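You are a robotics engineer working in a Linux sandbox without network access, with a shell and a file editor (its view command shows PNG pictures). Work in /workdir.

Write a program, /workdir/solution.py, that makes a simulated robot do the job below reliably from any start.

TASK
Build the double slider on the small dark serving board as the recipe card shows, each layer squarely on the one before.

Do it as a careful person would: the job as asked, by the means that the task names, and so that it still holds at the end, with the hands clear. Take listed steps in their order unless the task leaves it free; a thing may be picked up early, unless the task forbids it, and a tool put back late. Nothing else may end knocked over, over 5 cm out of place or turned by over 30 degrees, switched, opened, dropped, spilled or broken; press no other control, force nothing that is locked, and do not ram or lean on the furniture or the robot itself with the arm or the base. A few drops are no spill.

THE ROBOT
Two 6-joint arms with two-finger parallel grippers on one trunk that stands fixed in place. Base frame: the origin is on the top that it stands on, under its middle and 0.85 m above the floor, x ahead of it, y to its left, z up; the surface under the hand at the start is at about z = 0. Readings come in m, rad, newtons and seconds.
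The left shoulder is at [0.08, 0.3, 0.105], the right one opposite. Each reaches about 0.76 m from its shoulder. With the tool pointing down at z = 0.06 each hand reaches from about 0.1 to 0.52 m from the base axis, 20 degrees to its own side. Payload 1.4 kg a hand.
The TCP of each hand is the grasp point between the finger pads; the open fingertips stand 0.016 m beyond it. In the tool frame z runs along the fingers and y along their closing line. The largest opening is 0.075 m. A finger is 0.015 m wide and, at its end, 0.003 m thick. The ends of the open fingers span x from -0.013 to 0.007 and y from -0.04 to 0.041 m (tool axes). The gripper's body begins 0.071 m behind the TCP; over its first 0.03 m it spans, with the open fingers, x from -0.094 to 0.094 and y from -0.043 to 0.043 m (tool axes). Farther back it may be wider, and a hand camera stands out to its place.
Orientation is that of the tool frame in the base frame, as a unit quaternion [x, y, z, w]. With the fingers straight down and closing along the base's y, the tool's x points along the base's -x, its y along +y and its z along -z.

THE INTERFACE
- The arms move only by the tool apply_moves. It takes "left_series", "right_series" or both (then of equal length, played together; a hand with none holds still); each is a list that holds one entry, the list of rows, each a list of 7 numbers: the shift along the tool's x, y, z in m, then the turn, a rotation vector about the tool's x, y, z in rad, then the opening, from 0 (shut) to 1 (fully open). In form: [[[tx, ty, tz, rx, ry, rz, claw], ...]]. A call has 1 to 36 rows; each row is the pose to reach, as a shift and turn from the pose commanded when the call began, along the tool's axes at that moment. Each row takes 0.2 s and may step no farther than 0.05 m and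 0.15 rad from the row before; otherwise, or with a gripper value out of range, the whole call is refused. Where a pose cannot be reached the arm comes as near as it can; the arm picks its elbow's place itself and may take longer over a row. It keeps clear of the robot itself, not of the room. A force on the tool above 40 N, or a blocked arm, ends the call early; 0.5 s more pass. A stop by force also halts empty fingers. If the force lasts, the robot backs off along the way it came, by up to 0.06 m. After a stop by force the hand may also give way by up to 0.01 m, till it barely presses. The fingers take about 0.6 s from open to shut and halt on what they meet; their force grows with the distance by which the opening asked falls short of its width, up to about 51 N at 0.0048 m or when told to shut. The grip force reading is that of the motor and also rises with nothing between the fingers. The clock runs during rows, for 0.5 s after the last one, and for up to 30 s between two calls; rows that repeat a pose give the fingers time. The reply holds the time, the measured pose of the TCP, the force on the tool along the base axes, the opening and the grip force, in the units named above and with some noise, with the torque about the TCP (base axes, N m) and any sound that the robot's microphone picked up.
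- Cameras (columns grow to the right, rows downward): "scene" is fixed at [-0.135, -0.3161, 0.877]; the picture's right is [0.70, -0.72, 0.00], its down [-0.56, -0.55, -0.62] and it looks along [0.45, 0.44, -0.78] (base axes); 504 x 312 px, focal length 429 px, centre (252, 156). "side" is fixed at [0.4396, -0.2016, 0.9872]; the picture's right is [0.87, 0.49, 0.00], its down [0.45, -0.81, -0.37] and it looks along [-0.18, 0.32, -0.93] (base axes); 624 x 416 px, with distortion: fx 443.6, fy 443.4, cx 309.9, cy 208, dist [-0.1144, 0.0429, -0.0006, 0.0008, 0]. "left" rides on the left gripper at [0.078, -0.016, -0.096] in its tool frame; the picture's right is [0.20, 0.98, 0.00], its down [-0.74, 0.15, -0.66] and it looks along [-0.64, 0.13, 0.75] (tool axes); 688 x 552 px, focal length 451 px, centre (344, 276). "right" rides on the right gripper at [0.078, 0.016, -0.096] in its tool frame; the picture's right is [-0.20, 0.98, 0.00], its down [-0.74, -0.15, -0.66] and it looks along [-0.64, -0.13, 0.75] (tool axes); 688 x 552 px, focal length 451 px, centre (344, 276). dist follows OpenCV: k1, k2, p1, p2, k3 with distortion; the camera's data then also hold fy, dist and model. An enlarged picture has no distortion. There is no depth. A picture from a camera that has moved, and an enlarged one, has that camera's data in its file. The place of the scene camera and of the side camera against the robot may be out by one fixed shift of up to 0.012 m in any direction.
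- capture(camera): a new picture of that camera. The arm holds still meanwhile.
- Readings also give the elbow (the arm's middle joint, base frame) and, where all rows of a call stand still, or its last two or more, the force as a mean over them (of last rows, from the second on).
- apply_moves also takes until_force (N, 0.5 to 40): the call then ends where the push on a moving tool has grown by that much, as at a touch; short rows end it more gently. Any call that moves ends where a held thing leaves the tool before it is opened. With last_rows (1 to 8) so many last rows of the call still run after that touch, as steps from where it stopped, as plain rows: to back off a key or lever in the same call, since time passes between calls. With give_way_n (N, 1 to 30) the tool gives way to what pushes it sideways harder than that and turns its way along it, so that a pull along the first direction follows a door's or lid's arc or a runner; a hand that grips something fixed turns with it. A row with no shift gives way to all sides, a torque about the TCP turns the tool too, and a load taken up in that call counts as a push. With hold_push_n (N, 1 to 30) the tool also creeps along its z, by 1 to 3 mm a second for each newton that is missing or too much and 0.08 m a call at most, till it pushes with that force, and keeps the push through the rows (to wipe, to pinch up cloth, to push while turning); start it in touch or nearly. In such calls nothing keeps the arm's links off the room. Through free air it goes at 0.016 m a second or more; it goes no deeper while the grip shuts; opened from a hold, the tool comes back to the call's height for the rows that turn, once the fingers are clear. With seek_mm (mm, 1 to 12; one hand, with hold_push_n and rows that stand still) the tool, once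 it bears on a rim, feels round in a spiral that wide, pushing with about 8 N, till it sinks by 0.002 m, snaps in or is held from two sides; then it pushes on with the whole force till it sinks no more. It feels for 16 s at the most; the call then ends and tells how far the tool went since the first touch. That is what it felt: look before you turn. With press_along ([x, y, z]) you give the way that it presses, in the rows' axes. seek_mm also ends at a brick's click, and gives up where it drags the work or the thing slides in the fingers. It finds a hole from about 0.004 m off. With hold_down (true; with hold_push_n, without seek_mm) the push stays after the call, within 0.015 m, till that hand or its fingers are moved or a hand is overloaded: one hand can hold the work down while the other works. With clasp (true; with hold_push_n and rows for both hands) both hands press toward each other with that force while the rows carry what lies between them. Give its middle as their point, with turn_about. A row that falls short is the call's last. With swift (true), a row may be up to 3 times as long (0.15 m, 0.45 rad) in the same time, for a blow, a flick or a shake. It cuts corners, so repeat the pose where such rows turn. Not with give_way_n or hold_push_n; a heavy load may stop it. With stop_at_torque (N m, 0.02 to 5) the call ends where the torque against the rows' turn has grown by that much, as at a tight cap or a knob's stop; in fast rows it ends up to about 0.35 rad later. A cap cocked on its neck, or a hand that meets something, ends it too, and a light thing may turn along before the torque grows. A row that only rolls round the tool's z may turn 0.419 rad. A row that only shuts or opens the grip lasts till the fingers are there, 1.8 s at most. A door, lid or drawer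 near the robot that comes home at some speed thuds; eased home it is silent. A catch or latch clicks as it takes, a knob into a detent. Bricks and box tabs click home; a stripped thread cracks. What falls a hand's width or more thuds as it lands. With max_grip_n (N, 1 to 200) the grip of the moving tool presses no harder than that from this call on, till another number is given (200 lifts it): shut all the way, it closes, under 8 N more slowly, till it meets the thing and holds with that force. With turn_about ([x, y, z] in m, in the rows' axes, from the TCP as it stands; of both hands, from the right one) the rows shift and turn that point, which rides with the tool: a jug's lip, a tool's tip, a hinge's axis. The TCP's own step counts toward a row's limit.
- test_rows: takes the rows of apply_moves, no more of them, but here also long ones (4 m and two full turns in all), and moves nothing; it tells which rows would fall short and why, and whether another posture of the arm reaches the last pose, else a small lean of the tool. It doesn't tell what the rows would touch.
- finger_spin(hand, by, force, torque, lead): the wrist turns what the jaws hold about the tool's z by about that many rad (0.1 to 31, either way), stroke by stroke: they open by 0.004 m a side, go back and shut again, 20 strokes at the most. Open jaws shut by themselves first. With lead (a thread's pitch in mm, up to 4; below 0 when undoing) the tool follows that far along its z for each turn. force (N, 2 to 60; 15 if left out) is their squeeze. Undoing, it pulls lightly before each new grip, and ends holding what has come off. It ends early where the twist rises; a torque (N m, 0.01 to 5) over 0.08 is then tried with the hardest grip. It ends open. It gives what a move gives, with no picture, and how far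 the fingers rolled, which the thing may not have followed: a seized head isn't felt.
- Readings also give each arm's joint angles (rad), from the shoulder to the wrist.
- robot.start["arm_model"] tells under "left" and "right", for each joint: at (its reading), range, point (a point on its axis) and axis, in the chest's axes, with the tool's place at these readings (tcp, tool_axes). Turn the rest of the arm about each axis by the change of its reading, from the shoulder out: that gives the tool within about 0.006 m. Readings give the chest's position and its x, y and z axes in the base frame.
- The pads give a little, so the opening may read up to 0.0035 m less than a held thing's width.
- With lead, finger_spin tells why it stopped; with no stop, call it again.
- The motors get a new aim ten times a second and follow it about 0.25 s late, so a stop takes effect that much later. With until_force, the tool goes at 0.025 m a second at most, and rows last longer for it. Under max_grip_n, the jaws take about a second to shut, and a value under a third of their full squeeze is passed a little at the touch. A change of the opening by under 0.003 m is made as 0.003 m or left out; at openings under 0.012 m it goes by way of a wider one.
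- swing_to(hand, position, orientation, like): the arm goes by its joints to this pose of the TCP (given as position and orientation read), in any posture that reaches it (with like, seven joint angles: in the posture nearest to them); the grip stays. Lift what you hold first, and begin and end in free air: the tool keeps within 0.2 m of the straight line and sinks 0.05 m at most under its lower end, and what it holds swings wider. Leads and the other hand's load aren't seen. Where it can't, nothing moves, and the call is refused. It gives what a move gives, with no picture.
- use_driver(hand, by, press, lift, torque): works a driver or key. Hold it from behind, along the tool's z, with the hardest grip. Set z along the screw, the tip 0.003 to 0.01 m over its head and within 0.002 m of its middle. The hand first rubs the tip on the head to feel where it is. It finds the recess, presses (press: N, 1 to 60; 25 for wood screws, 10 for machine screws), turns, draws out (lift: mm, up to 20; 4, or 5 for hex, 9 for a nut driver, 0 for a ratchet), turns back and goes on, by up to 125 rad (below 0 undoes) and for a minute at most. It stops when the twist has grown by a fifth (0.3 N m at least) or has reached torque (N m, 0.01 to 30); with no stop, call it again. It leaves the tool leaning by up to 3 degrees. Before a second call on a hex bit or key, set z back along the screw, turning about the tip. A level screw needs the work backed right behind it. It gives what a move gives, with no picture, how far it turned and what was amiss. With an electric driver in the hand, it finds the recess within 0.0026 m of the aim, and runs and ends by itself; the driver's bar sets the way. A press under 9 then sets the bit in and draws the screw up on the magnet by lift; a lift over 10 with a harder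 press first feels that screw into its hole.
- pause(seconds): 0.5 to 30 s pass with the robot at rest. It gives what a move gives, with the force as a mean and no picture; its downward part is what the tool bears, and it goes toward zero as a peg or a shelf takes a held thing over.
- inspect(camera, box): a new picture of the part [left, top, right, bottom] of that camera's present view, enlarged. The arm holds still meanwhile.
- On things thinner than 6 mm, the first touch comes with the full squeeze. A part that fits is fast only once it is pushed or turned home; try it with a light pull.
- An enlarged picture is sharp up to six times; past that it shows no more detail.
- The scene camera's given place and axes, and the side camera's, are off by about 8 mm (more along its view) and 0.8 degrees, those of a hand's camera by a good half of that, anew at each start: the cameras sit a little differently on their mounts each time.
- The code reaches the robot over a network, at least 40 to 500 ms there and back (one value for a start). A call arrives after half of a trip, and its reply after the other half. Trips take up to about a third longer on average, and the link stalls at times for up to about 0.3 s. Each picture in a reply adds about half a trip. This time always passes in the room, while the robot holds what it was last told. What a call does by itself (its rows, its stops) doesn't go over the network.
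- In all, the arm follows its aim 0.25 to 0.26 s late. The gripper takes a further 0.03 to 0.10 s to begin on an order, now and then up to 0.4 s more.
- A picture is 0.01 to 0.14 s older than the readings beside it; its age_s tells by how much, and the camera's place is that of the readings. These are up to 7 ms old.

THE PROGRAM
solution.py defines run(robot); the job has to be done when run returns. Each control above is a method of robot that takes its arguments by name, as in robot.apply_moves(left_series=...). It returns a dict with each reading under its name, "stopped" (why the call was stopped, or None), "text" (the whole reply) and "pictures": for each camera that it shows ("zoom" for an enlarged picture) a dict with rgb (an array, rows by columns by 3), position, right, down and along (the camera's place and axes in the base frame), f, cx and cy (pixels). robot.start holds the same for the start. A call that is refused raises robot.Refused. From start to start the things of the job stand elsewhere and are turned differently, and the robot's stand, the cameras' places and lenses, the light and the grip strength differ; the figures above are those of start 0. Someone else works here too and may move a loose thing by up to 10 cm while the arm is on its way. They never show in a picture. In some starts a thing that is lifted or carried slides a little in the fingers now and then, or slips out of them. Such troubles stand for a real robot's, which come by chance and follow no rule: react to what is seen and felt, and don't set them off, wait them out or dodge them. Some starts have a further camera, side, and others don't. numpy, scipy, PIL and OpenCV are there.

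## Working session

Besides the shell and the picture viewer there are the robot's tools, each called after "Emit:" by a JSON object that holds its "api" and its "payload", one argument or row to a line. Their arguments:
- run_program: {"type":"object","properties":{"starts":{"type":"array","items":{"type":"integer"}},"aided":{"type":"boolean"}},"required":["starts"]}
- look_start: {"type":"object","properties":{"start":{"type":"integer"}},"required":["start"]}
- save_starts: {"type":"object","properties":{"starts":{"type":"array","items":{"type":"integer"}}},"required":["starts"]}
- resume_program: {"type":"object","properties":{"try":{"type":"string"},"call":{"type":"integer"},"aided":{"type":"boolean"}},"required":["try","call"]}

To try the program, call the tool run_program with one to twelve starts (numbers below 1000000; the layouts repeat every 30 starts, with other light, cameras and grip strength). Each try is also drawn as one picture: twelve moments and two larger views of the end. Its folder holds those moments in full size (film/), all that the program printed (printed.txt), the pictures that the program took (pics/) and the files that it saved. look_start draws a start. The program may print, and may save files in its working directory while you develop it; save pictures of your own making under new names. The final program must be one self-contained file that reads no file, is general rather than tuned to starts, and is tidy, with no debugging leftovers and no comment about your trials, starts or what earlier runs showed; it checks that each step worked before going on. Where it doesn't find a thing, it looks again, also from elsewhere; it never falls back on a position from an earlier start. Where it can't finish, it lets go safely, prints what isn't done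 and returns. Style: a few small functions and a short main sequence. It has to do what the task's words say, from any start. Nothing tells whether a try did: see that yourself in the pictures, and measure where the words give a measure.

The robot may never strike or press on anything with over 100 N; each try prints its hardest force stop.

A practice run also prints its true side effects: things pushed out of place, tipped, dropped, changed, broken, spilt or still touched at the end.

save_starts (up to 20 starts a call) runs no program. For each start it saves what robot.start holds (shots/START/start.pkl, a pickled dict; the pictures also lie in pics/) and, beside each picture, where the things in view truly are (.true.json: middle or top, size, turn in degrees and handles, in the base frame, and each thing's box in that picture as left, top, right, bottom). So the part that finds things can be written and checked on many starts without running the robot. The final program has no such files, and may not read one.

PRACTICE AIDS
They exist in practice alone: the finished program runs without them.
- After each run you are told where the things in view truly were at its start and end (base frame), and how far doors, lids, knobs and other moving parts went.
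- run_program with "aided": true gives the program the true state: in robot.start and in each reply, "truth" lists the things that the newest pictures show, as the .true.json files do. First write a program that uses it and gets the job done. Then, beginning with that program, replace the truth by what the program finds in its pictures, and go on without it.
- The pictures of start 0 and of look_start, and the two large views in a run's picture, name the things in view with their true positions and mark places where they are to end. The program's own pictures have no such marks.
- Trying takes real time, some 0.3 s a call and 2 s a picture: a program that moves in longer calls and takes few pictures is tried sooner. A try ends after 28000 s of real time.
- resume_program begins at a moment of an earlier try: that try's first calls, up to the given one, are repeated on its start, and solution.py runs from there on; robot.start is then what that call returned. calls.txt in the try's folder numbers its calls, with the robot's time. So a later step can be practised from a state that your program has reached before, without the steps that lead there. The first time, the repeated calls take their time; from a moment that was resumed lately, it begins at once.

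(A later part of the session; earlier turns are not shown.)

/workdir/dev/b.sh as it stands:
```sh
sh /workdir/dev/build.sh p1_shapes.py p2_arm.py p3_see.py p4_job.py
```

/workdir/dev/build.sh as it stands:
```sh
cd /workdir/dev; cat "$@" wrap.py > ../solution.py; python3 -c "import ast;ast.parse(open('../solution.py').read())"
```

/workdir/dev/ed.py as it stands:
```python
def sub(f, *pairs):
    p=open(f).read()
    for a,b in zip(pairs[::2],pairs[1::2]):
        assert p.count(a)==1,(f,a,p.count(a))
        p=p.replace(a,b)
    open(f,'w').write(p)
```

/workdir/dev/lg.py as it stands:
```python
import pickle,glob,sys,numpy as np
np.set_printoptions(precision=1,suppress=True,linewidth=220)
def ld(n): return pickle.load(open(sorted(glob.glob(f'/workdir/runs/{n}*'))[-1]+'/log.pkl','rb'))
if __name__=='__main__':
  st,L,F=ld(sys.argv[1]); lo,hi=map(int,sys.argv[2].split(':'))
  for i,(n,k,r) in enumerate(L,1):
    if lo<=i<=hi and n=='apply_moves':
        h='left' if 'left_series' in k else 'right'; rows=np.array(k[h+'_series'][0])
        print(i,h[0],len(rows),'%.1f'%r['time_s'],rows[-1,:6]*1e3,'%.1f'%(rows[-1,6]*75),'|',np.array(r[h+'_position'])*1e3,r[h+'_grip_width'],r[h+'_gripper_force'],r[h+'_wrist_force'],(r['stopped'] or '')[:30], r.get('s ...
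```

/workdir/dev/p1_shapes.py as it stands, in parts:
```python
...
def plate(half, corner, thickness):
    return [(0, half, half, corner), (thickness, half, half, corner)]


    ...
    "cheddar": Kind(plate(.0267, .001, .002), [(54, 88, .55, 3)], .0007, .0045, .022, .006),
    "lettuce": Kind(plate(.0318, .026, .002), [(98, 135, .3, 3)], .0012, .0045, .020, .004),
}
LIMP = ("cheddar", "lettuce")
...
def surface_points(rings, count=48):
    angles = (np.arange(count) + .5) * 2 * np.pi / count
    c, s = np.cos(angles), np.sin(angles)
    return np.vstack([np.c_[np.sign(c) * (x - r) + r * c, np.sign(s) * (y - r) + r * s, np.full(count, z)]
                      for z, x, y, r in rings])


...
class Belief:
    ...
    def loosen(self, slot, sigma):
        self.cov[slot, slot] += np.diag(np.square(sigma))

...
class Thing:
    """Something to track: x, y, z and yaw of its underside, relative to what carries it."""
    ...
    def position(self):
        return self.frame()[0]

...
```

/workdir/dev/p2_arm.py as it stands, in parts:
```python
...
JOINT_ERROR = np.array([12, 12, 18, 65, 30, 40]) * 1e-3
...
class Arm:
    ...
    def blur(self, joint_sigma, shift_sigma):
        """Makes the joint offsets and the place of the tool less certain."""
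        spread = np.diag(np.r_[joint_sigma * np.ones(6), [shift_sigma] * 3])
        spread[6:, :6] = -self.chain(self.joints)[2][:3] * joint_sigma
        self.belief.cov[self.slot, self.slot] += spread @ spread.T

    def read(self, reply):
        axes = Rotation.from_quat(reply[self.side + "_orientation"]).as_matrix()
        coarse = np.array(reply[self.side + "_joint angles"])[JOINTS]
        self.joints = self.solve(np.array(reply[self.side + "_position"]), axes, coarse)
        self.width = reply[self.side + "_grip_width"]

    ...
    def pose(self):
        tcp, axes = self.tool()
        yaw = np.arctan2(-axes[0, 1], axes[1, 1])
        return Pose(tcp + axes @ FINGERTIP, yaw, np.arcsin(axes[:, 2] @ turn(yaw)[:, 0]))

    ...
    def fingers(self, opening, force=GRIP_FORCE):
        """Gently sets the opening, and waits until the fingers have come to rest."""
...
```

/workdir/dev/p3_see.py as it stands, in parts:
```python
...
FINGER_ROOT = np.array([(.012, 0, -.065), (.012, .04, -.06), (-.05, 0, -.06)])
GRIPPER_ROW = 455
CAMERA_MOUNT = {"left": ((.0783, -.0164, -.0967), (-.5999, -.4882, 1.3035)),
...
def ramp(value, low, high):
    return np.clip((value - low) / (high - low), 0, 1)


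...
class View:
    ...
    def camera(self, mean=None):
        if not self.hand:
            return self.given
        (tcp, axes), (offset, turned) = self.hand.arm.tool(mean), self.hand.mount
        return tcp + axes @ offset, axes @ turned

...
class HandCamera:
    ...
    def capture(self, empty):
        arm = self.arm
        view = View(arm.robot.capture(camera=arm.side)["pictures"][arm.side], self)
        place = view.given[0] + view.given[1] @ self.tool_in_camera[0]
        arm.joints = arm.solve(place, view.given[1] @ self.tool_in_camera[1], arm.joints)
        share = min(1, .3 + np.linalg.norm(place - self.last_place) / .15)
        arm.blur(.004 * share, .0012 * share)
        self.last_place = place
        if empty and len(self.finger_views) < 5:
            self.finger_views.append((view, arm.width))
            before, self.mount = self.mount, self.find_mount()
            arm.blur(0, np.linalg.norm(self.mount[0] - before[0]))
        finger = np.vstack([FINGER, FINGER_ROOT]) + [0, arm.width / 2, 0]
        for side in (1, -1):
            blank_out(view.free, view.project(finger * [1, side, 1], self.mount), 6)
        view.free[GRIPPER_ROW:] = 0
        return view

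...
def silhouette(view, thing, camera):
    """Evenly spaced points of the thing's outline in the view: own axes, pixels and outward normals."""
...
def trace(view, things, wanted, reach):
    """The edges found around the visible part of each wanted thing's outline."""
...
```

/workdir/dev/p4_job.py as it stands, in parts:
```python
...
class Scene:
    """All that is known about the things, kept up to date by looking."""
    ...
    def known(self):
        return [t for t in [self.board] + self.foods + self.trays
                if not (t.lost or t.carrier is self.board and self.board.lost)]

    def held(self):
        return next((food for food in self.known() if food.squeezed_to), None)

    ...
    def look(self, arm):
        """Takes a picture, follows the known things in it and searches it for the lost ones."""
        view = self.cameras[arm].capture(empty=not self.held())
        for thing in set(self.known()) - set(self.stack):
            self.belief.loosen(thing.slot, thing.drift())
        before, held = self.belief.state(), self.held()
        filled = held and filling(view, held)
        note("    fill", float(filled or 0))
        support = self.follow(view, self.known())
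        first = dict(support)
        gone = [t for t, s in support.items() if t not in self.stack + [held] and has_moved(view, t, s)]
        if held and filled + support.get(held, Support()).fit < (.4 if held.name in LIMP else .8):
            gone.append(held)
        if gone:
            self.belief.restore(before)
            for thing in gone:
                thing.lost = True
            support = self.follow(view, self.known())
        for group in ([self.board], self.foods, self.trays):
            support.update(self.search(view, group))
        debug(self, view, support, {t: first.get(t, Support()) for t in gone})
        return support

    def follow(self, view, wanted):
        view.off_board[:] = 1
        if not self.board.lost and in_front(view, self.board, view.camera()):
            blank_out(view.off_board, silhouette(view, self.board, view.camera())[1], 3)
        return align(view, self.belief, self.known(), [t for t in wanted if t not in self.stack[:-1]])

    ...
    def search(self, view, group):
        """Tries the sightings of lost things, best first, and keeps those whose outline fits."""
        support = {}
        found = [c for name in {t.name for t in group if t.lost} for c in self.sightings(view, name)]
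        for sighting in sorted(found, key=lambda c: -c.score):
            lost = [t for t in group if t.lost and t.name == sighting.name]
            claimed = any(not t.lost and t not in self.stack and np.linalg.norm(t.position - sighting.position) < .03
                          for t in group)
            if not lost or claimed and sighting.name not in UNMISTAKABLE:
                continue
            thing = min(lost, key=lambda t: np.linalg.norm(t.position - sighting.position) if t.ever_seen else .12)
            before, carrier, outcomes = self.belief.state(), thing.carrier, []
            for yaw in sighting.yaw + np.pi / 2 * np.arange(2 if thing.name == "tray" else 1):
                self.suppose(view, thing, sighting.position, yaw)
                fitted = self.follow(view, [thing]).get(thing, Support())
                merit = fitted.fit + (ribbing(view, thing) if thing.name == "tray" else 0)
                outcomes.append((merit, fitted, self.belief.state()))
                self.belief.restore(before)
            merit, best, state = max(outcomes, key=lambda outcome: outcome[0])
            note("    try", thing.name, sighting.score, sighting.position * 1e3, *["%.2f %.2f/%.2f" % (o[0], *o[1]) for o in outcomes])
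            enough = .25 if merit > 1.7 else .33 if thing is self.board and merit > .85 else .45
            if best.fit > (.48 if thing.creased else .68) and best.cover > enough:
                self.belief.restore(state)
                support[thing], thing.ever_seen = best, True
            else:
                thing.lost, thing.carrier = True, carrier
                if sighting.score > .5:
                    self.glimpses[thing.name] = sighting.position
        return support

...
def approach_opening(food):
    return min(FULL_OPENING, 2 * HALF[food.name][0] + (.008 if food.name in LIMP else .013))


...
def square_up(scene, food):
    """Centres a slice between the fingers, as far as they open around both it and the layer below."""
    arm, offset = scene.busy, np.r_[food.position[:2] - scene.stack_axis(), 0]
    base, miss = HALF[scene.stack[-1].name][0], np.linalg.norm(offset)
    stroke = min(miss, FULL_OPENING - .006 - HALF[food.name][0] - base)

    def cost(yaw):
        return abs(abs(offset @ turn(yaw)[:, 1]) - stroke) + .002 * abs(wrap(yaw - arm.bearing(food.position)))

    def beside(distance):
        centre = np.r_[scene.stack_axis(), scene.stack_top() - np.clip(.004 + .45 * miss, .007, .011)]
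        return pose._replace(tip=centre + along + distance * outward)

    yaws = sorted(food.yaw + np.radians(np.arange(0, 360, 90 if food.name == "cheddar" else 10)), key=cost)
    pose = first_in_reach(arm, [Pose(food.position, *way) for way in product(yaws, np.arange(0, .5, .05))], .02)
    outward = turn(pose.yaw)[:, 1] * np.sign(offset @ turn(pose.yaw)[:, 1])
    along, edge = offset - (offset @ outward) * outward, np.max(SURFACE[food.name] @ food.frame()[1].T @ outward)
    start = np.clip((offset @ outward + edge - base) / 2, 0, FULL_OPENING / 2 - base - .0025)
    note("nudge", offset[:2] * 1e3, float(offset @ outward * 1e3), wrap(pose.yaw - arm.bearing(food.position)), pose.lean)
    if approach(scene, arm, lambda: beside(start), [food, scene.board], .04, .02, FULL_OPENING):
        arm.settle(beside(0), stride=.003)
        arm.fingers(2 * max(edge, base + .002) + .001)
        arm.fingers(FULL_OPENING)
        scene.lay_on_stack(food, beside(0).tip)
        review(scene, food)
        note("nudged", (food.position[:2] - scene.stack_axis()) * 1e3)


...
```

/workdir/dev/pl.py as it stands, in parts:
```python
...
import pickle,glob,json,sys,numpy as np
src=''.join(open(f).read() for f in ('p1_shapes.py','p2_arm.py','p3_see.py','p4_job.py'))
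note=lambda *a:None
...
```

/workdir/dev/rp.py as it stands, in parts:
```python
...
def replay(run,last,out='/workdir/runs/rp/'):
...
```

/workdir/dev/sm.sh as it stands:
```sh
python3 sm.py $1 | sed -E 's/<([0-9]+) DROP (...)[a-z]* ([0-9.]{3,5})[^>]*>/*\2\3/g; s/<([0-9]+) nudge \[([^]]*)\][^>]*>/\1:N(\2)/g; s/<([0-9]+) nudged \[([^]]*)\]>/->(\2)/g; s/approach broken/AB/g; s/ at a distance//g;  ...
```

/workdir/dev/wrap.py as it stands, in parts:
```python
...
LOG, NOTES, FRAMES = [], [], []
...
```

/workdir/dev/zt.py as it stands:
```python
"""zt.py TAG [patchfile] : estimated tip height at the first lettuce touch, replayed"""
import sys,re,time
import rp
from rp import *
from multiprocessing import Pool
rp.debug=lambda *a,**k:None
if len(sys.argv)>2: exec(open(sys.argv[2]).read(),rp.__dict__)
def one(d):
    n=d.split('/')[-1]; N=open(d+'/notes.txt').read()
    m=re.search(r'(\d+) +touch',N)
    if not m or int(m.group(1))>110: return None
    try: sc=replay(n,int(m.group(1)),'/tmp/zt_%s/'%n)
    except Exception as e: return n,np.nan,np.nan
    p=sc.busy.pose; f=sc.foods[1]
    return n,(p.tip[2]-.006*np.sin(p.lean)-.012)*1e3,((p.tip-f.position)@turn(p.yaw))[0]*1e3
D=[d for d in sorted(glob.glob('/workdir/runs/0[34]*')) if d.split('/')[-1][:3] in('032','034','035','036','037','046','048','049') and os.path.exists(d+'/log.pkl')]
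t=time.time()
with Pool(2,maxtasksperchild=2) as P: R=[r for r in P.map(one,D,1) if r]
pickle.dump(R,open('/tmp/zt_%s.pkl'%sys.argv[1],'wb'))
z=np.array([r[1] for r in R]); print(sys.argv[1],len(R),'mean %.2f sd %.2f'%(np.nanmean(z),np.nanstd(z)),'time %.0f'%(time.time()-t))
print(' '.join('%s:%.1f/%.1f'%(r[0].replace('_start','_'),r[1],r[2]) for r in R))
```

```bash
cd /workdir/dev; cat > zc.py <<'E'
import sys,rp
from rp import *
V=[]
rp.debug=lambda w,v,s,g={}:V.append(v)
sc=replay(sys.argv[1],int(sys.argv[2])); v=V[-1]; arm=v.hand.arm
print('\n'.join(l for l in NOTES if l.startswith(sys.argv[2]+' ')))
def draw():
    im=(255*(np.clip(v.rgb[:,:,::-1],0,255)/255)**.9).astype(np.uint8).copy()
    for t in trace(v,sc.known(),sc.known(),7):
        cv2.polylines(im,[((silhouette(v,t.thing,v.camera())[1])*16).astype(np.int32)],True,(255,255,0),1,cv2.LINE_AA,4)
        for p in t.pixels: cv2.circle(im,tuple(int(a) for a in p),1,(0,0,255),-1)
    return im[:330]
ims=[draw()]
print(sc.belief.mean[arm.slot]*1e3, np.sqrt(np.diag(sc.belief.cov))[arm.slot]*1e3, 'cam',v.camera()[0]*1e3)
for i in range(3):
    sc.belief.cov[arm.slot,:]=0; sc.belief.cov[:,arm.slot]=0; arm.blur(JOINT_ERROR,.004)
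    W=[t for t in sc.known() if t.name in('lettuce','tomato','cheddar') or t.name=='tray' and t.position[1]>0]
    for t in W: sc.belief.loosen(t.slot,(.01,.01,0,.1))
    s=sc.follow(v,W); print({t.name:'%.2f/%.2f'%x for t,x in s.items()},sc.belief.mean[arm.slot]*1e3,'cam',v.camera()[0]*1e3,v.camera()[1][2]*1e3)
ims.append(draw()); cv2.imwrite('m.png',np.hstack(ims))
E
python3 zc.py 037_start45 38
```

```text
38     fill 0
38     try cheddar 0.97968173 [222.  98.  12.] 1.00 1.00/1.00
38     try lettuce 0.95945436 [338. 142.  12.] 0.97 0.97/1.00
38     try tomato 0.9085818 [248. 174.  12.] 0.90 0.90/1.00
38     try cheddar 0.6786295 [304.  64.  12.] 1.00 1.00/0.49
38     try tray 0.72479707 [280. 120.   0.] 1.76 0.76/0.76 0.19 0.19/0.84
[-0.3  0.2  1.1 12.1  5.8 -2.9  3.4 -2.3 -1.7] [12.5 12.  17.8 21.8 12.1 35.8  8.5  8.7  5.1] cam [129.9 241.  207.2]
{'tomato': '0.96/1.00', 'lettuce': '0.97/1.00', 'cheddar': '0.98/1.00', 'tray': '0.75/0.78'} [-0.4  0.3  1.3 15.5 14.3 -6.3  3.4 -4.3 -0.4] cam [129.8 240.3 208.6] [ -31.1  809.2 -586.7]
{'tomato': '0.94/1.00', 'lettuce': '0.97/1.00', 'cheddar': '0.97/1.00', 'tray': '0.75/0.78'} [-0.4  0.3  1.4 16.9 16.4 -6.8  3.5 -4.9 -0. ] cam [129.8 240.  209. ] [ -28.6  808.7 -587.5]
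{'tomato': '0.94/1.00', 'lettuce': '0.97/1.00', 'cheddar': '0.98/1.00', 'tray': '0.75/0.78'} [-0.4  0.4  1.5 17.5 17.7 -7.4  3.5 -5.2  0.2] cam [129.8 239.9 209.2] [ -27.1  808.5 -587.9]
```

View /workdir/dev/m.png

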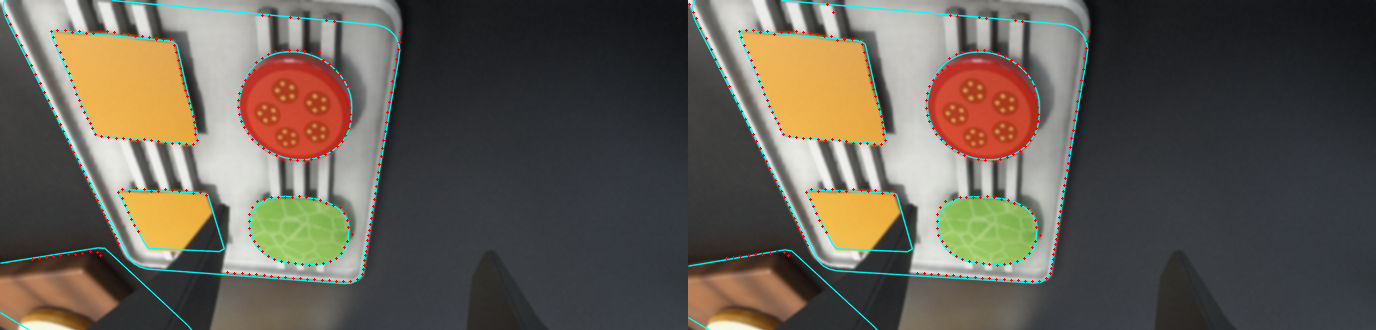

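```bash
cd /workdir/dev; python3 - <<'E'
s=open('zt.py').read()
s=s.replace("t=time.time()","SUB='037_45 037_75 048_75 049_75 036_45 046_75 034_10 035_39 037_39 036_37 046_78 049_73 049_64 035_37 048_67 036_42'.split()\nD=[d for d in D if '034_start4' not in d and (os.environ.get('ALL') or d.split('/')[-1].replace('_start','_') in SUB)]\nt=time.time()")
open('zt.py','w').write(s)
E
cat > /tmp/vB.py <<'E'
_d=Thing.drift
Thing.drift=lambda s:(.001,.001,0,.006) if not s.squeezed_to else _d(s)
E
cat > /tmp/vC.py <<'E'
_look=Scene.look
def look(self,arm):
    if 0<len(self.cameras[arm].finger_views)<3:
        arm.blur(.012,.002)
        for t in set(self.known())-set(self.stack): self.belief.loosen(t.slot,(.003,.003,0,.02))
    return _look(self,arm)
Scene.look=look
E
export OMP_NUM_THREADS=1 OPENBLAS_NUM_THREADS=1; python3 zt.py B /tmp/vB.py; python3 zt.py C /tmp/vC.py
```

```text
B 16 mean 0.80 sd 1.04 time 173
034_10:1.7/-0.0 035_37:0.6/-1.3 035_39:-1.1/-2.1 036_37:1.2/-0.3 036_42:-0.5/-0.1 036_45:0.6/-0.9 037_39:-1.3/-2.7 037_45:2.3/0.2 037_75:0.8/1.6 046_75:0.2/-1.1 046_78:1.2/-1.0 048_67:0.8/0.6 048_75:1.6/-0.1 049_64:0.8/-1.2 049_73:1.5/1.5 049_75:2.6/0.9
C 16 mean 1.40 sd 0.64 time 169
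034_10:2.1/-0.0 035_37:1.1/-1.6 035_39:0.5/-2.9 036_37:2.0/-0.8 036_42:1.3/-1.0 036_45:0.7/-1.3 037_39:0.5/-3.7 037_45:2.5/-0.2 037_75:1.4/1.1 046_75:0.5/-1.4 046_78:2.0/-1.5 048_67:1.0/0.5 048_75:2.2/-0.5 049_64:1.4/-1.7 049_73:1.3/1.6 049_75:2.0/0.9
```

```bash
cd /workdir/dev; cat > /tmp/vF.py <<'E'
_look=Scene.look
def look(self,arm):
    s=_look(self,arm)
    if arm.pose.tip[2]>.1 and not self.stack[1:] :
        arm.blur(.015,.003)
        for t in set(self.known())-set(self.stack): self.belief.loosen(t.slot,(.004,.004,0,.03)) if t is not self.held() else 0
    return s
Scene.look=look
E
cat > /tmp/vG.py <<'E'
_look=Scene.look
def look(self,arm):
    s=_look(self,arm)
    k=ramp(arm.pose.tip[2],.03,.11)*(not self.held())
    arm.blur(.015*k,.003*k)
    for t in set(self.known())-set(self.stack): self.belief.loosen(t.slot,k*np.array((.004,.004,0,.03)))
    return s
Scene.look=look
E
export OMP_NUM_THREADS=1 OPENBLAS_NUM_THREADS=1; python3 zt.py F /tmp/vF.py; python3 zt.py G /tmp/vG.py
```

```text
F 16 mean 0.94 sd 0.99 time 168
034_10:1.9/-0.1 035_37:0.7/-1.5 035_39:-1.0/-1.9 036_37:1.4/-0.5 036_42:1.1/-1.0 036_45:-0.2/-0.1 037_39:-1.3/-2.3 037_45:1.8/0.4 037_75:0.9/1.4 046_75:0.5/-1.4 046_78:1.5/-1.3 048_67:1.8/-0.0 048_75:1.6/-0.2 049_64:0.8/-1.5 049_73:2.1/1.1 049_75:1.6/1.2
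G 16 mean 1.40 sd 0.72 time 174
034_10:2.2/-0.4 035_37:0.8/-1.5 035_39:-0.1/-2.4 036_37:1.8/-0.6 036_42:1.2/-1.0 036_45:0.8/-1.1 037_39:0.2/-3.5 037_45:2.3/-0.0 037_75:1.3/1.1 046_75:0.9/-1.6 046_78:1.9/-1.4 048_67:1.8/0.1 048_75:2.0/-0.4 049_64:1.2/-1.6 049_73:2.4/1.1 049_75:1.8/1.1
```

```bash
cd /workdir/dev; python3 - <<'E'
from ed import sub
sub('p4_job.py','''            support.update(self.search(view, group))
''','''            support.update(self.search(view, group))
        if len(self.cameras[arm].finger_views) < FINGER_VIEWS and not held:
            self.distrust(arm)
''','''    def follow(self, view, wanted):
''','''    def distrust(self, arm):
        """An arm's first pictures from afar may be fitted to wrong edges; closer ones must outweigh them."""
        share = ramp(arm.pose.tip[2], .03, .08)
        arm.blur(.012 * share, .002 * share)
        for thing in set(self.known()) - set(self.stack):
            self.belief.loosen(thing.slot, share * np.array([.003, .003, 0, .02]))

    def follow(self, view, wanted):
''')
sub('p3_see.py','GRIPPER_ROW = 455','GRIPPER_ROW, FINGER_VIEWS = 455, 5','len(self.finger_views) < 5','len(self.finger_views) < FINGER_VIEWS')
E
cat > /tmp/vH.py <<'E'
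SURFACE['tray']=surface_points([(z,x-.0007,y-.0007,r) for z,x,y,r in KINDS['tray'].rings])
E
cat > /tmp/vI.py <<'E'
SURFACE['lettuce']=surface_points(plate(.0311,.0255,.002))
E
export OMP_NUM_THREADS=1 OPENBLAS_NUM_THREADS=1; python3 zt.py N; python3 zt.py H /tmp/vH.py; python3 zt.py I /tmp/vI.py
```

```text
N 16 mean 1.37 sd 0.78 time 182
034_10:2.2/-0.4 035_37:0.8/-1.5 035_39:-0.3/-2.4 036_37:1.8/-0.6 036_42:1.1/-0.9 036_45:0.5/-1.1 037_39:0.3/-3.6 037_45:2.5/-0.1 037_75:1.3/1.2 046_75:0.9/-1.6 046_78:1.8/-1.4 048_67:1.9/0.1 048_75:2.0/-0.4 049_64:1.2/-1.6 049_73:1.3/1.6 049_75:2.6/0.7
H 16 mean 0.96 sd 0.70 time 180
034_10:1.5/-0.1 035_37:0.3/-1.2 035_39:-0.5/-2.1 036_37:1.2/-0.4 036_42:0.6/-0.6 036_45:0.8/-1.1 037_39:-0.0/-3.4 037_45:1.9/0.2 037_75:0.9/1.4 046_75:0.5/-1.4 046_78:1.4/-1.2 048_67:1.3/0.4 048_75:1.6/-0.2 049_64:0.8/-1.4 049_73:0.9/1.7 049_75:2.3/0.9
I 16 mean 0.69 sd 0.66 time 185
034_10:1.8/0.7 035_37:0.1/-0.3 035_39:-0.5/-1.5 036_37:1.0/0.6 036_42:0.4/0.2 036_45:-0.1/-0.0 037_39:-0.1/-2.5 037_45:1.8/1.2 037_75:0.6/2.6 046_75:0.0/-0.3 046_78:1.0/-0.1 048_67:1.3/1.1 048_75:1.3/0.8 049_64:0.5/-0.3 049_73:0.8/2.3 049_75:1.0/2.3
```

```bash
cd /workdir/dev; python3 - <<'E'
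from ed import sub
sub('p1_shapes.py','plate(.0318, .026, .002)','plate(.0312, .0255, .002)')
sub('p4_job.py','(.008 if food.name in LIMP else .013)','(.009 if food.name in LIMP else .013)','arm.fingers(2 * max(edge, base + .002) + .001)','arm.fingers(2 * max(edge + .001, base + .0025))')
E
sh b.sh
```

```text
(no output)
```

Emit:
{"api": "run_program", "payload": {
  "starts": [75,105,61,76,77,79,99,108]
}}

```text
start 75: the program ran to its end; ended at 533 s after 349 calls; force stops 0; side effects: none; picture: runs/052_start75/film.png
truly, at the start (base frame, m): slider heel middle [0.227, -0.211, 0.012]; lettuce leaf middle [0.326, 0.155, 0.013], its own corners [[0.31, 0.186, 0.013], [0.295, 0.138, 0.013], [0.341, 0.125, 0.013], [0.356, 0.171, 0.013]], 100% lying open; tomato slice middle [0.24, 0.181, 0.017]; slider patty middle [0.227, -0.291, 0.011]; slider patty middle [0.318, -0.288, 0.01]; cheddar slice middle [0.216, 0.105, 0.013], its own corners [[0.199, 0.138, 0.013], [0.183, 0.088, 0.013], [0.234, 0.072, 0.013], [0.25, 0.123, 0.013]], 100% lying open; cheddar slice middle [0.302, 0.078, 0.013], its own corners [[0.282, 0.11, 0.013], [0.27, 0.059, 0.013], [0.322, 0.046, 0.013], [0.334, 0.098, 0.013]], 100% lying open; slider crown middle [0.317, -0.212, 0.015]; serving board middle [0.39, -0.076, 0.01], turned -1.0 degrees; bun tray middle [0.271, -0.25, 0.006], turned -91.0 degrees; garnish tray middle [0.271, 0.13, 0.006], turned -107.0 degrees; recipe card middle [0.606, -0.069, 0.133], turned -82.0 degrees
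truly, at the end (base frame, m): slider heel middle [0.391, -0.077, 0.027]; lettuce leaf middle [0.389, -0.077, 0.036], its own corners [[0.354, -0.076, 0.036], [0.389, -0.112, 0.035], [0.423, -0.078, 0.036], [0.389, -0.043, 0.036]], 100% lying open; tomato slice middle [0.391, -0.078, 0.041]; slider patty middle [0.392, -0.077, 0.052]; slider patty middle [0.39, -0.075, 0.067]; cheddar slice middle [0.394, -0.076, 0.06], its own corners [[0.356, -0.075, 0.059], [0.392, -0.114, 0.059], [0.431, -0.078, 0.059], [0.395, -0.039, 0.059]], 100% lying open; cheddar slice middle [0.393, -0.076, 0.075], its own corners [[0.356, -0.076, 0.075], [0.393, -0.113, 0.074], [0.431, -0.076, 0.074], [0.394, -0.038, 0.074]], 100% lying open; slider crown middle [0.392, -0.074, 0.087]; serving board middle [0.39, -0.076, 0.01], turned -1.0 degrees; bun tray middle [0.271, -0.25, 0.006], turned -91.0 degrees; garnish tray middle [0.272, 0.129, 0.006], turned -107.0 degrees; recipe card middle [0.606, -0.069, 0.133], turned -82.0 degrees

start 105: the program ran to its end; ended at 696 s after 461 calls; force stops 0; side effects: none; picture: runs/052_start105/film.png
truly, at the start (base frame, m): slider heel middle [0.227, -0.211, 0.012]; lettuce leaf middle [0.326, 0.155, 0.013], its own corners [[0.31, 0.186, 0.013], [0.295, 0.138, 0.013], [0.341, 0.125, 0.013], [0.356, 0.171, 0.013]], 100% lying open; tomato slice middle [0.24, 0.181, 0.017]; slider patty middle [0.227, -0.291, 0.011]; slider patty middle [0.318, -0.288, 0.01]; cheddar slice middle [0.216, 0.105, 0.013], its own corners [[0.199, 0.138, 0.013], [0.183, 0.088, 0.013], [0.234, 0.072, 0.013], [0.25, 0.123, 0.013]], 100% lying open; cheddar slice middle [0.302, 0.078, 0.013], its own corners [[0.282, 0.11, 0.013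], [0.27, 0.059, 0.013], [0.322, 0.046, 0.013], [0.334, 0.098, 0.013]], 100% lying open; slider crown middle [0.317, -0.212, 0.015]; serving board middle [0.39, -0.076, 0.01], turned -1.0 degrees; bun tray middle [0.271, -0.25, 0.006], turned -91.0 degrees; garnish tray middle [0.271, 0.13, 0.006], turned -107.0 degrees; recipe card middle [0.606, -0.069, 0.133], turned -82.0 degrees
truly, at the end (base frame, m): slider heel middle [0.391, -0.075, 0.027]; lettuce leaf middle [0.392, -0.076, 0.036], its own corners [[0.358, -0.066, 0.035], [0.382, -0.11, 0.035], [0.424, -0.086, 0.035], [0.401, -0.044, 0.037]], 100% lying open; tomato slice middle [0.391, -0.077, 0.041]; slider patty middle [0.391, -0.08, 0.052]; slider patty middle [0.39, -0.077, 0.067]; cheddar slice middle [0.393, -0.079, 0.075], its own corners [[0.355, -0.079, 0.075], [0.393, -0.116, 0.072], [0.43, -0.079, 0.074], [0.392, -0.041, 0.075]], 100% lying open; cheddar slice middle [0.391, -0.078, 0.059], its own corners [[0.354, -0.078, 0.059], [0.391, -0.115, 0.058], [0.429, -0.078, 0.059], [0.391, -0.04, 0.059]], 100% lying open; slider crown middle [0.388, -0.078, 0.087]; serving board middle [0.39, -0.076, 0.01], turned -1.0 degrees; bun tray middle [0.271, -0.25, 0.006], turned -91.0 degrees; garnish tray middle [0.269, 0.128, 0.006], turned -107.0 degrees; recipe card middle [0.606, -0.069, 0.133], turned -82.0 degrees

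start 61: the program ran to its end; ended at 405 s after 257 calls; force stops 0; side effects: none; picture: runs/052_start61/film.png
truly, at the start (base frame, m): slider heel middle [0.273, -0.155, 0.012]; lettuce leaf middle [0.321, 0.236, 0.013], its own corners [[0.288, 0.247, 0.013], [0.311, 0.202, 0.013], [0.353, 0.225, 0.013], [0.331, 0.268, 0.013]], 100% lying open; tomato slice middle [0.241, 0.195, 0.017]; slider patty middle [0.266, -0.235, 0.011]; slider patty middle [0.357, -0.241, 0.01]; cheddar slice middle [0.277, 0.124, 0.013], its own corners [[0.241, 0.135, 0.013], [0.265, 0.088, 0.013], [0.313, 0.112, 0.013], [0.289, 0.16, 0.013]], 100% lying open; cheddar slice middle [0.357, 0.165, 0.013], its own corners [[0.321, 0.174, 0.013], [0.348, 0.128, 0.013], [0.394, 0.155, 0.013], [0.367, 0.201, 0.013]], 100% lying open; slider crown middle [0.363, -0.165, 0.015]; serving board middle [0.253, -0.02, 0.01], turned -90.0 degrees; bun tray middle [0.314, -0.199, 0.006], turned -96.0 degrees; garnish tray middle [0.299, 0.18, 0.006], turned -63.0 degrees; recipe card middle [0.578, -0.05, 0.133], turned -79.0 degrees
truly, at the end (base frame, m): slider heel middle [0.252, -0.021, 0.027]; lettuce leaf middle [0.252, -0.024, 0.036], its own corners [[0.217, -0.015, 0.035], [0.244, -0.058, 0.035], [0.284, -0.032, 0.035], [0.259, 0.01, 0.036]], 100% lying open; tomato slice middle [0.252, -0.021, 0.041]; slider patty middle [0.253, -0.022, 0.053]; slider patty middle [0.251, -0.02, 0.068]; cheddar slice middle [0.253, -0.021, 0.06], its own corners [[0.216, -0.012, 0.059], [0.244, -0.058, 0.059], [0.289, -0.03, 0.059], [0.261, 0.015, 0.059]], 100% lying open; cheddar slice middle [0.253, -0.024, 0.075], its own corners [[0.217, -0.015, 0.075], [0.245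, -0.06, 0.073], [0.29, -0.033, 0.075], [0.262, 0.013, 0.075]], 100% lying open; slider crown middle [0.251, -0.022, 0.087]; serving board middle [0.253, -0.02, 0.01], turned -90.0 degrees; bun tray middle [0.314, -0.199, 0.006], turned -96.0 degrees; garnish tray middle [0.302, 0.181, 0.006], turned -63.0 degrees; recipe card middle [0.578, -0.05, 0.133], turned -79.0 degrees

start 76: the program ran to its end; ended at 411 s after 246 calls; force stops 0; side effects: none; picture: runs/052_start76/film.png
truly, at the start (base frame, m): slider heel middle [0.237, -0.211, 0.012]; lettuce leaf middle [0.352, 0.18, 0.013], its own corners [[0.33, 0.208, 0.013], [0.325, 0.158, 0.013], [0.372, 0.154, 0.013], [0.378, 0.202, 0.013]], 100% lying open; tomato slice middle [0.262, 0.19, 0.017]; slider patty middle [0.237, -0.291, 0.011]; slider patty middle [0.329, -0.288, 0.01]; cheddar slice middle [0.254, 0.111, 0.013], its own corners [[0.23, 0.14, 0.013], [0.224, 0.087, 0.013], [0.277, 0.081, 0.013], [0.283, 0.134, 0.013]], 100% lying open; cheddar slice middle [0.343, 0.101, 0.013], its own corners [[0.318, 0.128, 0.013], [0.316, 0.076, 0.013], [0.369, 0.073, 0.013], [0.371, 0.127, 0.013]], 100% lying open; slider crown middle [0.327, -0.212, 0.015]; serving board middle [0.303, -0.07, 0.01], turned -90.0 degrees; bun tray middle [0.282, -0.25, 0.006], turned -90.0 degrees; garnish tray middle [0.303, 0.146, 0.006], turned -96.0 degrees; recipe card middle [0.57, -0.072, 0.133], turned -81.0 degrees
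truly, at the end (base frame, m): slider heel middle [0.251, -0.083, 0.027]; lettuce leaf middle [0.249, -0.083, 0.036], its own corners [[0.216, -0.071, 0.035], [0.238, -0.117, 0.036], [0.28, -0.095, 0.035], [0.259, -0.051, 0.036]], 100% lying open; tomato slice middle [0.251, -0.082, 0.041]; slider patty middle [0.253, -0.082, 0.053]; slider patty middle [0.251, -0.082, 0.067]; cheddar slice middle [0.252, -0.082, 0.06], its own corners [[0.216, -0.072, 0.06], [0.242, -0.118, 0.059], [0.289, -0.093, 0.059], [0.263, -0.046, 0.059]], 100% lying open; cheddar slice middle [0.254, -0.087, 0.075], its own corners [[0.218, -0.077, 0.074], [0.245, -0.122, 0.074], [0.291, -0.096, 0.074], [0.264, -0.05, 0.075]], 100% lying open; slider crown middle [0.251, -0.083, 0.088]; serving board middle [0.252, -0.082, 0.01], turned -90.0 degrees; bun tray middle [0.282, -0.25, 0.006], turned -90.0 degrees; garnish tray middle [0.306, 0.145, 0.006], turned -96.0 degrees; recipe card middle [0.57, -0.072, 0.133], turned -81.0 degrees

start 77: the program ran to its end; ended at 408 s after 262 calls; force stops 0; side effects: none; picture: runs/052_start77/film.png
truly, at the start (base frame, m): slider heel middle [0.229, -0.21, 0.012]; lettuce leaf middle [0.32, 0.187, 0.013], its own corners [[0.296, 0.213, 0.013], [0.296, 0.163, 0.013], [0.343, 0.163, 0.013], [0.344, 0.211, 0.013]], 100% lying open; tomato slice middle [0.23, 0.189, 0.017]; slider patty middle [0.237, -0.29, 0.011]; slider patty middle [0.328, -0.278, 0.01]; cheddar slice middle [0.229, 0.109, 0.013], its own corners [[0.203, 0.136, 0.013], [0.202, 0.083, 0.013], [0.255, 0.082, 0.013], [0.256, 0.135, 0.013]], 100% lying open; cheddar slice middle [0.319, 0.107, 0.013], its own corners [[0.291, 0.132, 0.013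], [0.294, 0.08, 0.013], [0.347, 0.082, 0.013], [0.344, 0.136, 0.013]], 100% lying open; slider crown middle [0.319, -0.202, 0.015]; serving board middle [0.295, -0.063, 0.01], turned -95.0 degrees; bun tray middle [0.278, -0.245, 0.006], turned -85.0 degrees; garnish tray middle [0.275, 0.148, 0.006], turned -91.0 degrees; recipe card middle [0.603, -0.106, 0.133], turned -93.0 degrees
truly, at the end (base frame, m): slider heel middle [0.295, -0.062, 0.027]; lettuce leaf middle [0.294, -0.065, 0.036], its own corners [[0.26, -0.056, 0.036], [0.287, -0.099, 0.035], [0.327, -0.073, 0.035], [0.302, -0.032, 0.036]], 100% lying open; tomato slice middle [0.294, -0.062, 0.041]; slider patty middle [0.296, -0.062, 0.053]; slider patty middle [0.295, -0.063, 0.068]; cheddar slice middle [0.296, -0.063, 0.06], its own corners [[0.259, -0.057, 0.059], [0.29, -0.1, 0.059], [0.333, -0.069, 0.059], [0.302, -0.026, 0.06]], 100% lying open; cheddar slice middle [0.295, -0.062, 0.075], its own corners [[0.258, -0.056, 0.073], [0.288, -0.099, 0.075], [0.332, -0.069, 0.075], [0.301, -0.025, 0.074]], 100% lying open; slider crown middle [0.295, -0.061, 0.087]; serving board middle [0.295, -0.063, 0.01], turned -95.0 degrees; bun tray middle [0.278, -0.245, 0.006], turned -85.0 degrees; garnish tray middle [0.277, 0.148, 0.006], turned -91.0 degrees; recipe card middle [0.603, -0.106, 0.133], turned -93.0 degrees

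start 79: the program ran to its end; ended at 440 s after 258 calls; force stops 0; side effects: none; picture: runs/052_start79/film.png
truly, at the start (base frame, m): slider heel middle [0.269, -0.174, 0.012]; lettuce leaf middle [0.342, 0.217, 0.013], its own corners [[0.328, 0.249, 0.013], [0.31, 0.202, 0.013], [0.355, 0.186, 0.013], [0.372, 0.232, 0.013]], 100% lying open; tomato slice middle [0.257, 0.248, 0.017]; slider patty middle [0.271, -0.255, 0.011]; slider patty middle [0.363, -0.249, 0.01]; cheddar slice middle [0.23, 0.173, 0.013], its own corners [[0.214, 0.207, 0.013], [0.196, 0.157, 0.013], [0.246, 0.139, 0.013], [0.264, 0.189, 0.013]], 100% lying open; cheddar slice middle [0.314, 0.142, 0.013], its own corners [[0.296, 0.175, 0.013], [0.282, 0.124, 0.013], [0.332, 0.109, 0.013], [0.348, 0.16, 0.013]], 100% lying open; slider crown middle [0.36, -0.173, 0.015]; serving board middle [0.154, -0.004, 0.01], turned -90.0 degrees; bun tray middle [0.315, -0.213, 0.006], turned -89.0 degrees; garnish tray middle [0.286, 0.195, 0.006], turned -110.0 degrees; recipe card middle [0.584, -0.064, 0.133], turned -85.0 degrees
truly, at the end (base frame, m): slider heel middle [0.153, -0.004, 0.027]; lettuce leaf middle [0.155, -0.005, 0.036], its own corners [[0.184, -0.024, 0.035], [0.172, 0.025, 0.035], [0.126, 0.013, 0.036], [0.138, -0.034, 0.036]], 100% lying open; tomato slice middle [0.154, -0.002, 0.041]; slider patty middle [0.157, -0.003, 0.053]; slider patty middle [0.153, -0.004, 0.068]; cheddar slice middle [0.155, -0.005, 0.06], its own corners [[0.12, 0.009, 0.059], [0.14, -0.04, 0.059], [0.189, -0.02, 0.059], [0.169, 0.03, 0.059]], 100% lying open; cheddar slice middle [0.154, -0.006, 0.075], its own corners [[0.12, 0.009, 0.074], [0.139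, -0.04, 0.075], [0.189, -0.022, 0.074], [0.17, 0.029, 0.075]], 100% lying open; slider crown middle [0.154, -0.004, 0.087]; serving board middle [0.154, -0.004, 0.01], turned -90.0 degrees; bun tray middle [0.315, -0.213, 0.006], turned -89.0 degrees; garnish tray middle [0.29, 0.194, 0.006], turned -110.0 degrees; recipe card middle [0.584, -0.064, 0.133], turned -85.0 degrees

start 99: the program ran to its end; ended at 507 s after 275 calls; force stops 0; side effects: none; picture: runs/052_start99/film.png
truly, at the start (base frame, m): slider heel middle [0.26, -0.115, 0.012]; lettuce leaf middle [0.238, 0.129, 0.013], its own corners [[0.217, 0.157, 0.013], [0.211, 0.107, 0.013], [0.258, 0.102, 0.013], [0.265, 0.15, 0.013]], 100% lying open; tomato slice middle [0.149, 0.141, 0.017]; slider patty middle [0.264, -0.195, 0.011]; slider patty middle [0.355, -0.187, 0.01]; cheddar slice middle [0.139, 0.061, 0.013], its own corners [[0.116, 0.091, 0.013], [0.109, 0.038, 0.013], [0.162, 0.031, 0.013], [0.168, 0.084, 0.013]], 100% lying open; cheddar slice middle [0.228, 0.05, 0.013], its own corners [[0.203, 0.078, 0.013], [0.2, 0.025, 0.013], [0.253, 0.021, 0.013], [0.256, 0.075, 0.013]], 100% lying open; slider crown middle [0.35, -0.112, 0.015]; serving board middle [0.377, 0.026, 0.01], turned 3.0 degrees; bun tray middle [0.307, -0.152, 0.006], turned -88.0 degrees; garnish tray middle [0.188, 0.095, 0.006], turned -97.0 degrees; recipe card middle [0.604, 0.055, 0.133], turned -91.0 degrees
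truly, at the end (base frame, m): slider heel middle [0.377, 0.027, 0.027]; lettuce leaf middle [0.376, 0.026, 0.036], its own corners [[0.34, 0.022, 0.036], [0.381, -0.009, 0.035], [0.409, 0.029, 0.036], [0.371, 0.059, 0.036]], 100% lying open; tomato slice middle [0.377, 0.025, 0.041]; slider patty middle [0.378, 0.028, 0.052]; slider patty middle [0.375, 0.027, 0.067]; cheddar slice middle [0.38, 0.025, 0.075], its own corners [[0.343, 0.02, 0.075], [0.386, -0.012, 0.074], [0.418, 0.03, 0.073], [0.375, 0.063, 0.074]], 100% lying open; cheddar slice middle [0.377, 0.026, 0.06], its own corners [[0.34, 0.022, 0.059], [0.382, -0.011, 0.059], [0.415, 0.03, 0.059], [0.373, 0.064, 0.059]], 100% lying open; slider crown middle [0.377, 0.03, 0.087]; serving board middle [0.377, 0.026, 0.01], turned 3.0 degrees; bun tray middle [0.307, -0.152, 0.006], turned -88.0 degrees; garnish tray middle [0.189, 0.095, 0.006], turned -97.0 degrees; recipe card middle [0.604, 0.055, 0.133], turned -91.0 degrees

start 108: the program ran to its end; ended at 549 s after 302 calls; force stops 0; side effects: none; picture: runs/052_start108/film.png
truly, at the start (base frame, m): slider heel middle [0.243, -0.22, 0.012]; lettuce leaf middle [0.312, 0.167, 0.013], its own corners [[0.293, 0.196, 0.013], [0.284, 0.146, 0.013], [0.331, 0.139, 0.013], [0.34, 0.186, 0.013]], 100% lying open; tomato slice middle [0.224, 0.183, 0.017]; slider patty middle [0.245, -0.3, 0.011]; slider patty middle [0.336, -0.296, 0.01]; cheddar slice middle [0.21, 0.104, 0.013], its own corners [[0.188, 0.135, 0.013], [0.179, 0.083, 0.013], [0.231, 0.073, 0.013], [0.241, 0.125, 0.013]], 100% lying open; cheddar slice middle [0.298, 0.088, 0.013], its own corners [[0.275, 0.117, 0.013], [0.269, 0.065, 0.013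], [0.322, 0.058, 0.013], [0.328, 0.112, 0.013]], 100% lying open; slider crown middle [0.333, -0.22, 0.015]; serving board middle [0.347, -0.068, 0.01], turned 12.0 degrees; bun tray middle [0.288, -0.259, 0.006], turned -89.0 degrees; garnish tray middle [0.261, 0.135, 0.006], turned -100.0 degrees; recipe card middle [0.567, -0.091, 0.133], turned -99.0 degrees
truly, at the end (base frame, m): slider heel middle [0.347, -0.068, 0.027]; lettuce leaf middle [0.347, -0.072, 0.036], its own corners [[0.312, -0.068, 0.036], [0.345, -0.107, 0.035], [0.38, -0.075, 0.035], [0.349, -0.038, 0.036]], 100% lying open; tomato slice middle [0.344, -0.068, 0.041]; slider patty middle [0.35, -0.068, 0.053]; slider patty middle [0.345, -0.067, 0.067]; cheddar slice middle [0.348, -0.069, 0.075], its own corners [[0.311, -0.067, 0.075], [0.346, -0.106, 0.074], [0.386, -0.072, 0.075], [0.351, -0.031, 0.074]], 100% lying open; cheddar slice middle [0.348, -0.069, 0.06], its own corners [[0.31, -0.066, 0.059], [0.345, -0.106, 0.059], [0.385, -0.071, 0.06], [0.35, -0.031, 0.058]], 100% lying open; slider crown middle [0.346, -0.068, 0.087]; serving board middle [0.347, -0.068, 0.01], turned 13.0 degrees; bun tray middle [0.288, -0.259, 0.006], turned -89.0 degrees; garnish tray middle [0.264, 0.135, 0.006], turned -100.0 degrees; recipe card middle [0.567, -0.091, 0.133], turned -99.0 degrees
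```

```bash
cd /workdir/dev; sh sm.sh 052_start105 | cut -c1-420; for s in 75 61 76 77 79 99 108; do echo $s GONE $(grep -o 'GONE-[a-z]*' ../runs/052_start$s/notes.txt | sort | uniq -c | tr -s ' \n' ' ') taken $(grep -c ' taken ' ../runs/052_start$s/notes.txt) nudge $(grep -c ' nudge ' ../runs/052_start$s/notes.txt); done; cat final.py
```

```text
052_start105 Shee Sboa 
  9 hee r0.00/0.1 m d T-1,0,-5 H-3,-0,-5 m m d R-4,-0,-3 P1,-0,20 Slet 
  43 let l0.15/-1.4 m m m d T-1,0,0 H-1,-0,0 m m m m d R-1,0,0 P-5,-1,36 93:N(-5.2 -0.4) m m d d ->(-4. 0.2) 
  113 tom l0.35/0.2 m d d T-1,0,-7 {left} 133:GONE-tom H-1,0,-7 Stom 138:GONE-che 
  138 tom l0.35/-0.9 m m m d 161:GONE-tom <161 AB 0> Stom 
  163 tom l0.30/-0.9 166:GONE-tom <166 AB> Stom 
  168 tom l0.30/-0.9 m m m d d T-0,0,-6 H5,-0,-5 196:GONE-tom <196 AB 0.012> {left} Stom Sgli Stom Sgli Stom Sgli Stom Sgli Stom Sgli Stom 
  232 tom r0.00/-0.8 m d T-1,0,-0 247:GONE-tom H-1,0,-0 Stom 
  252 tom r0.00/-0.5 m m m m d T-1,0,-2 H-3,0,-3 m m m m d R2,-0,-4 P1,-0,38 
  294 pat r0.00/0.6 m m d T-2,-0,-3 H-4,0,-3 m m d R-4,-0,-1 P1,-1,45 
  324 che l0.15/-1.1 m m d T-0,0,0 H-0,0,0 m d R-0,-0,0 P2,-3,58 
  360 pat r0.00/-0.0 m d T1,0,-3 H-1,-0,-2 m m d R-2,-0,-1 P-1,-2,61 
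  388 che l0.20/-1.0 m m d T-1,0,-0 H-1,-0,-0 m m d d R-1,-0,-0 P3,-2,74 
  429 cro r0.05/0.4 m m d T-1,0,-1 H-3,-0,-1 m m d R0,0,1 P1,-0,76
75 GONE 1 GONE-board taken 8 nudge 1
61 GONE taken 8 nudge 1
76 GONE 1 GONE-board taken 8 nudge 0
77 GONE taken 8 nudge 1
79 GONE 1 GONE-lettuce taken 9 nudge 0
99 GONE taken 8 nudge 1
108 GONE taken 8 nudge 1
import re,ast
src=''.join(open(f).read() for f in('p1_shapes.py','p2_arm.py','p3_see.py','p4_job.py'))
L=[l for l in src.split('\n') if not re.match(r'\s*(note\(|debug\(|first = dict)',l)]
src='\n'.join(L).rstrip()+'\n'
tree=ast.parse(src)
for i,l in enumerate(src.split('\n'),1):
    if len(l)>120: print('long',i,len(l),l.strip()[:70])
names=re.findall(r'[A-Za-z_]\w*',src)
for n in ast.walk(tree):
    nm=getattr(n,'name',None) if isinstance(n,(ast.FunctionDef,ast.ClassDef)) else n.id if isinstance(n,ast.Name) and isinstance(n.ctx,ast.Store) else n.attr if isinstance(n,ast.Attribute) and isinstance(n.ctx,ast.Store) else None
    if nm and names.count(nm)<2: print('unused',nm)
for n in ast.walk(tree):
    if isinstance(n,ast.FunctionDef) and n.end_lineno-n.lineno>26: print('big',n.name,n.end_lineno-n.lineno)
assert not re.search(r'\b(note|debug|LOG|truth)\b',src)
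open('/workdir/solution.py','w').write(src); print(len(L),'lines')
```

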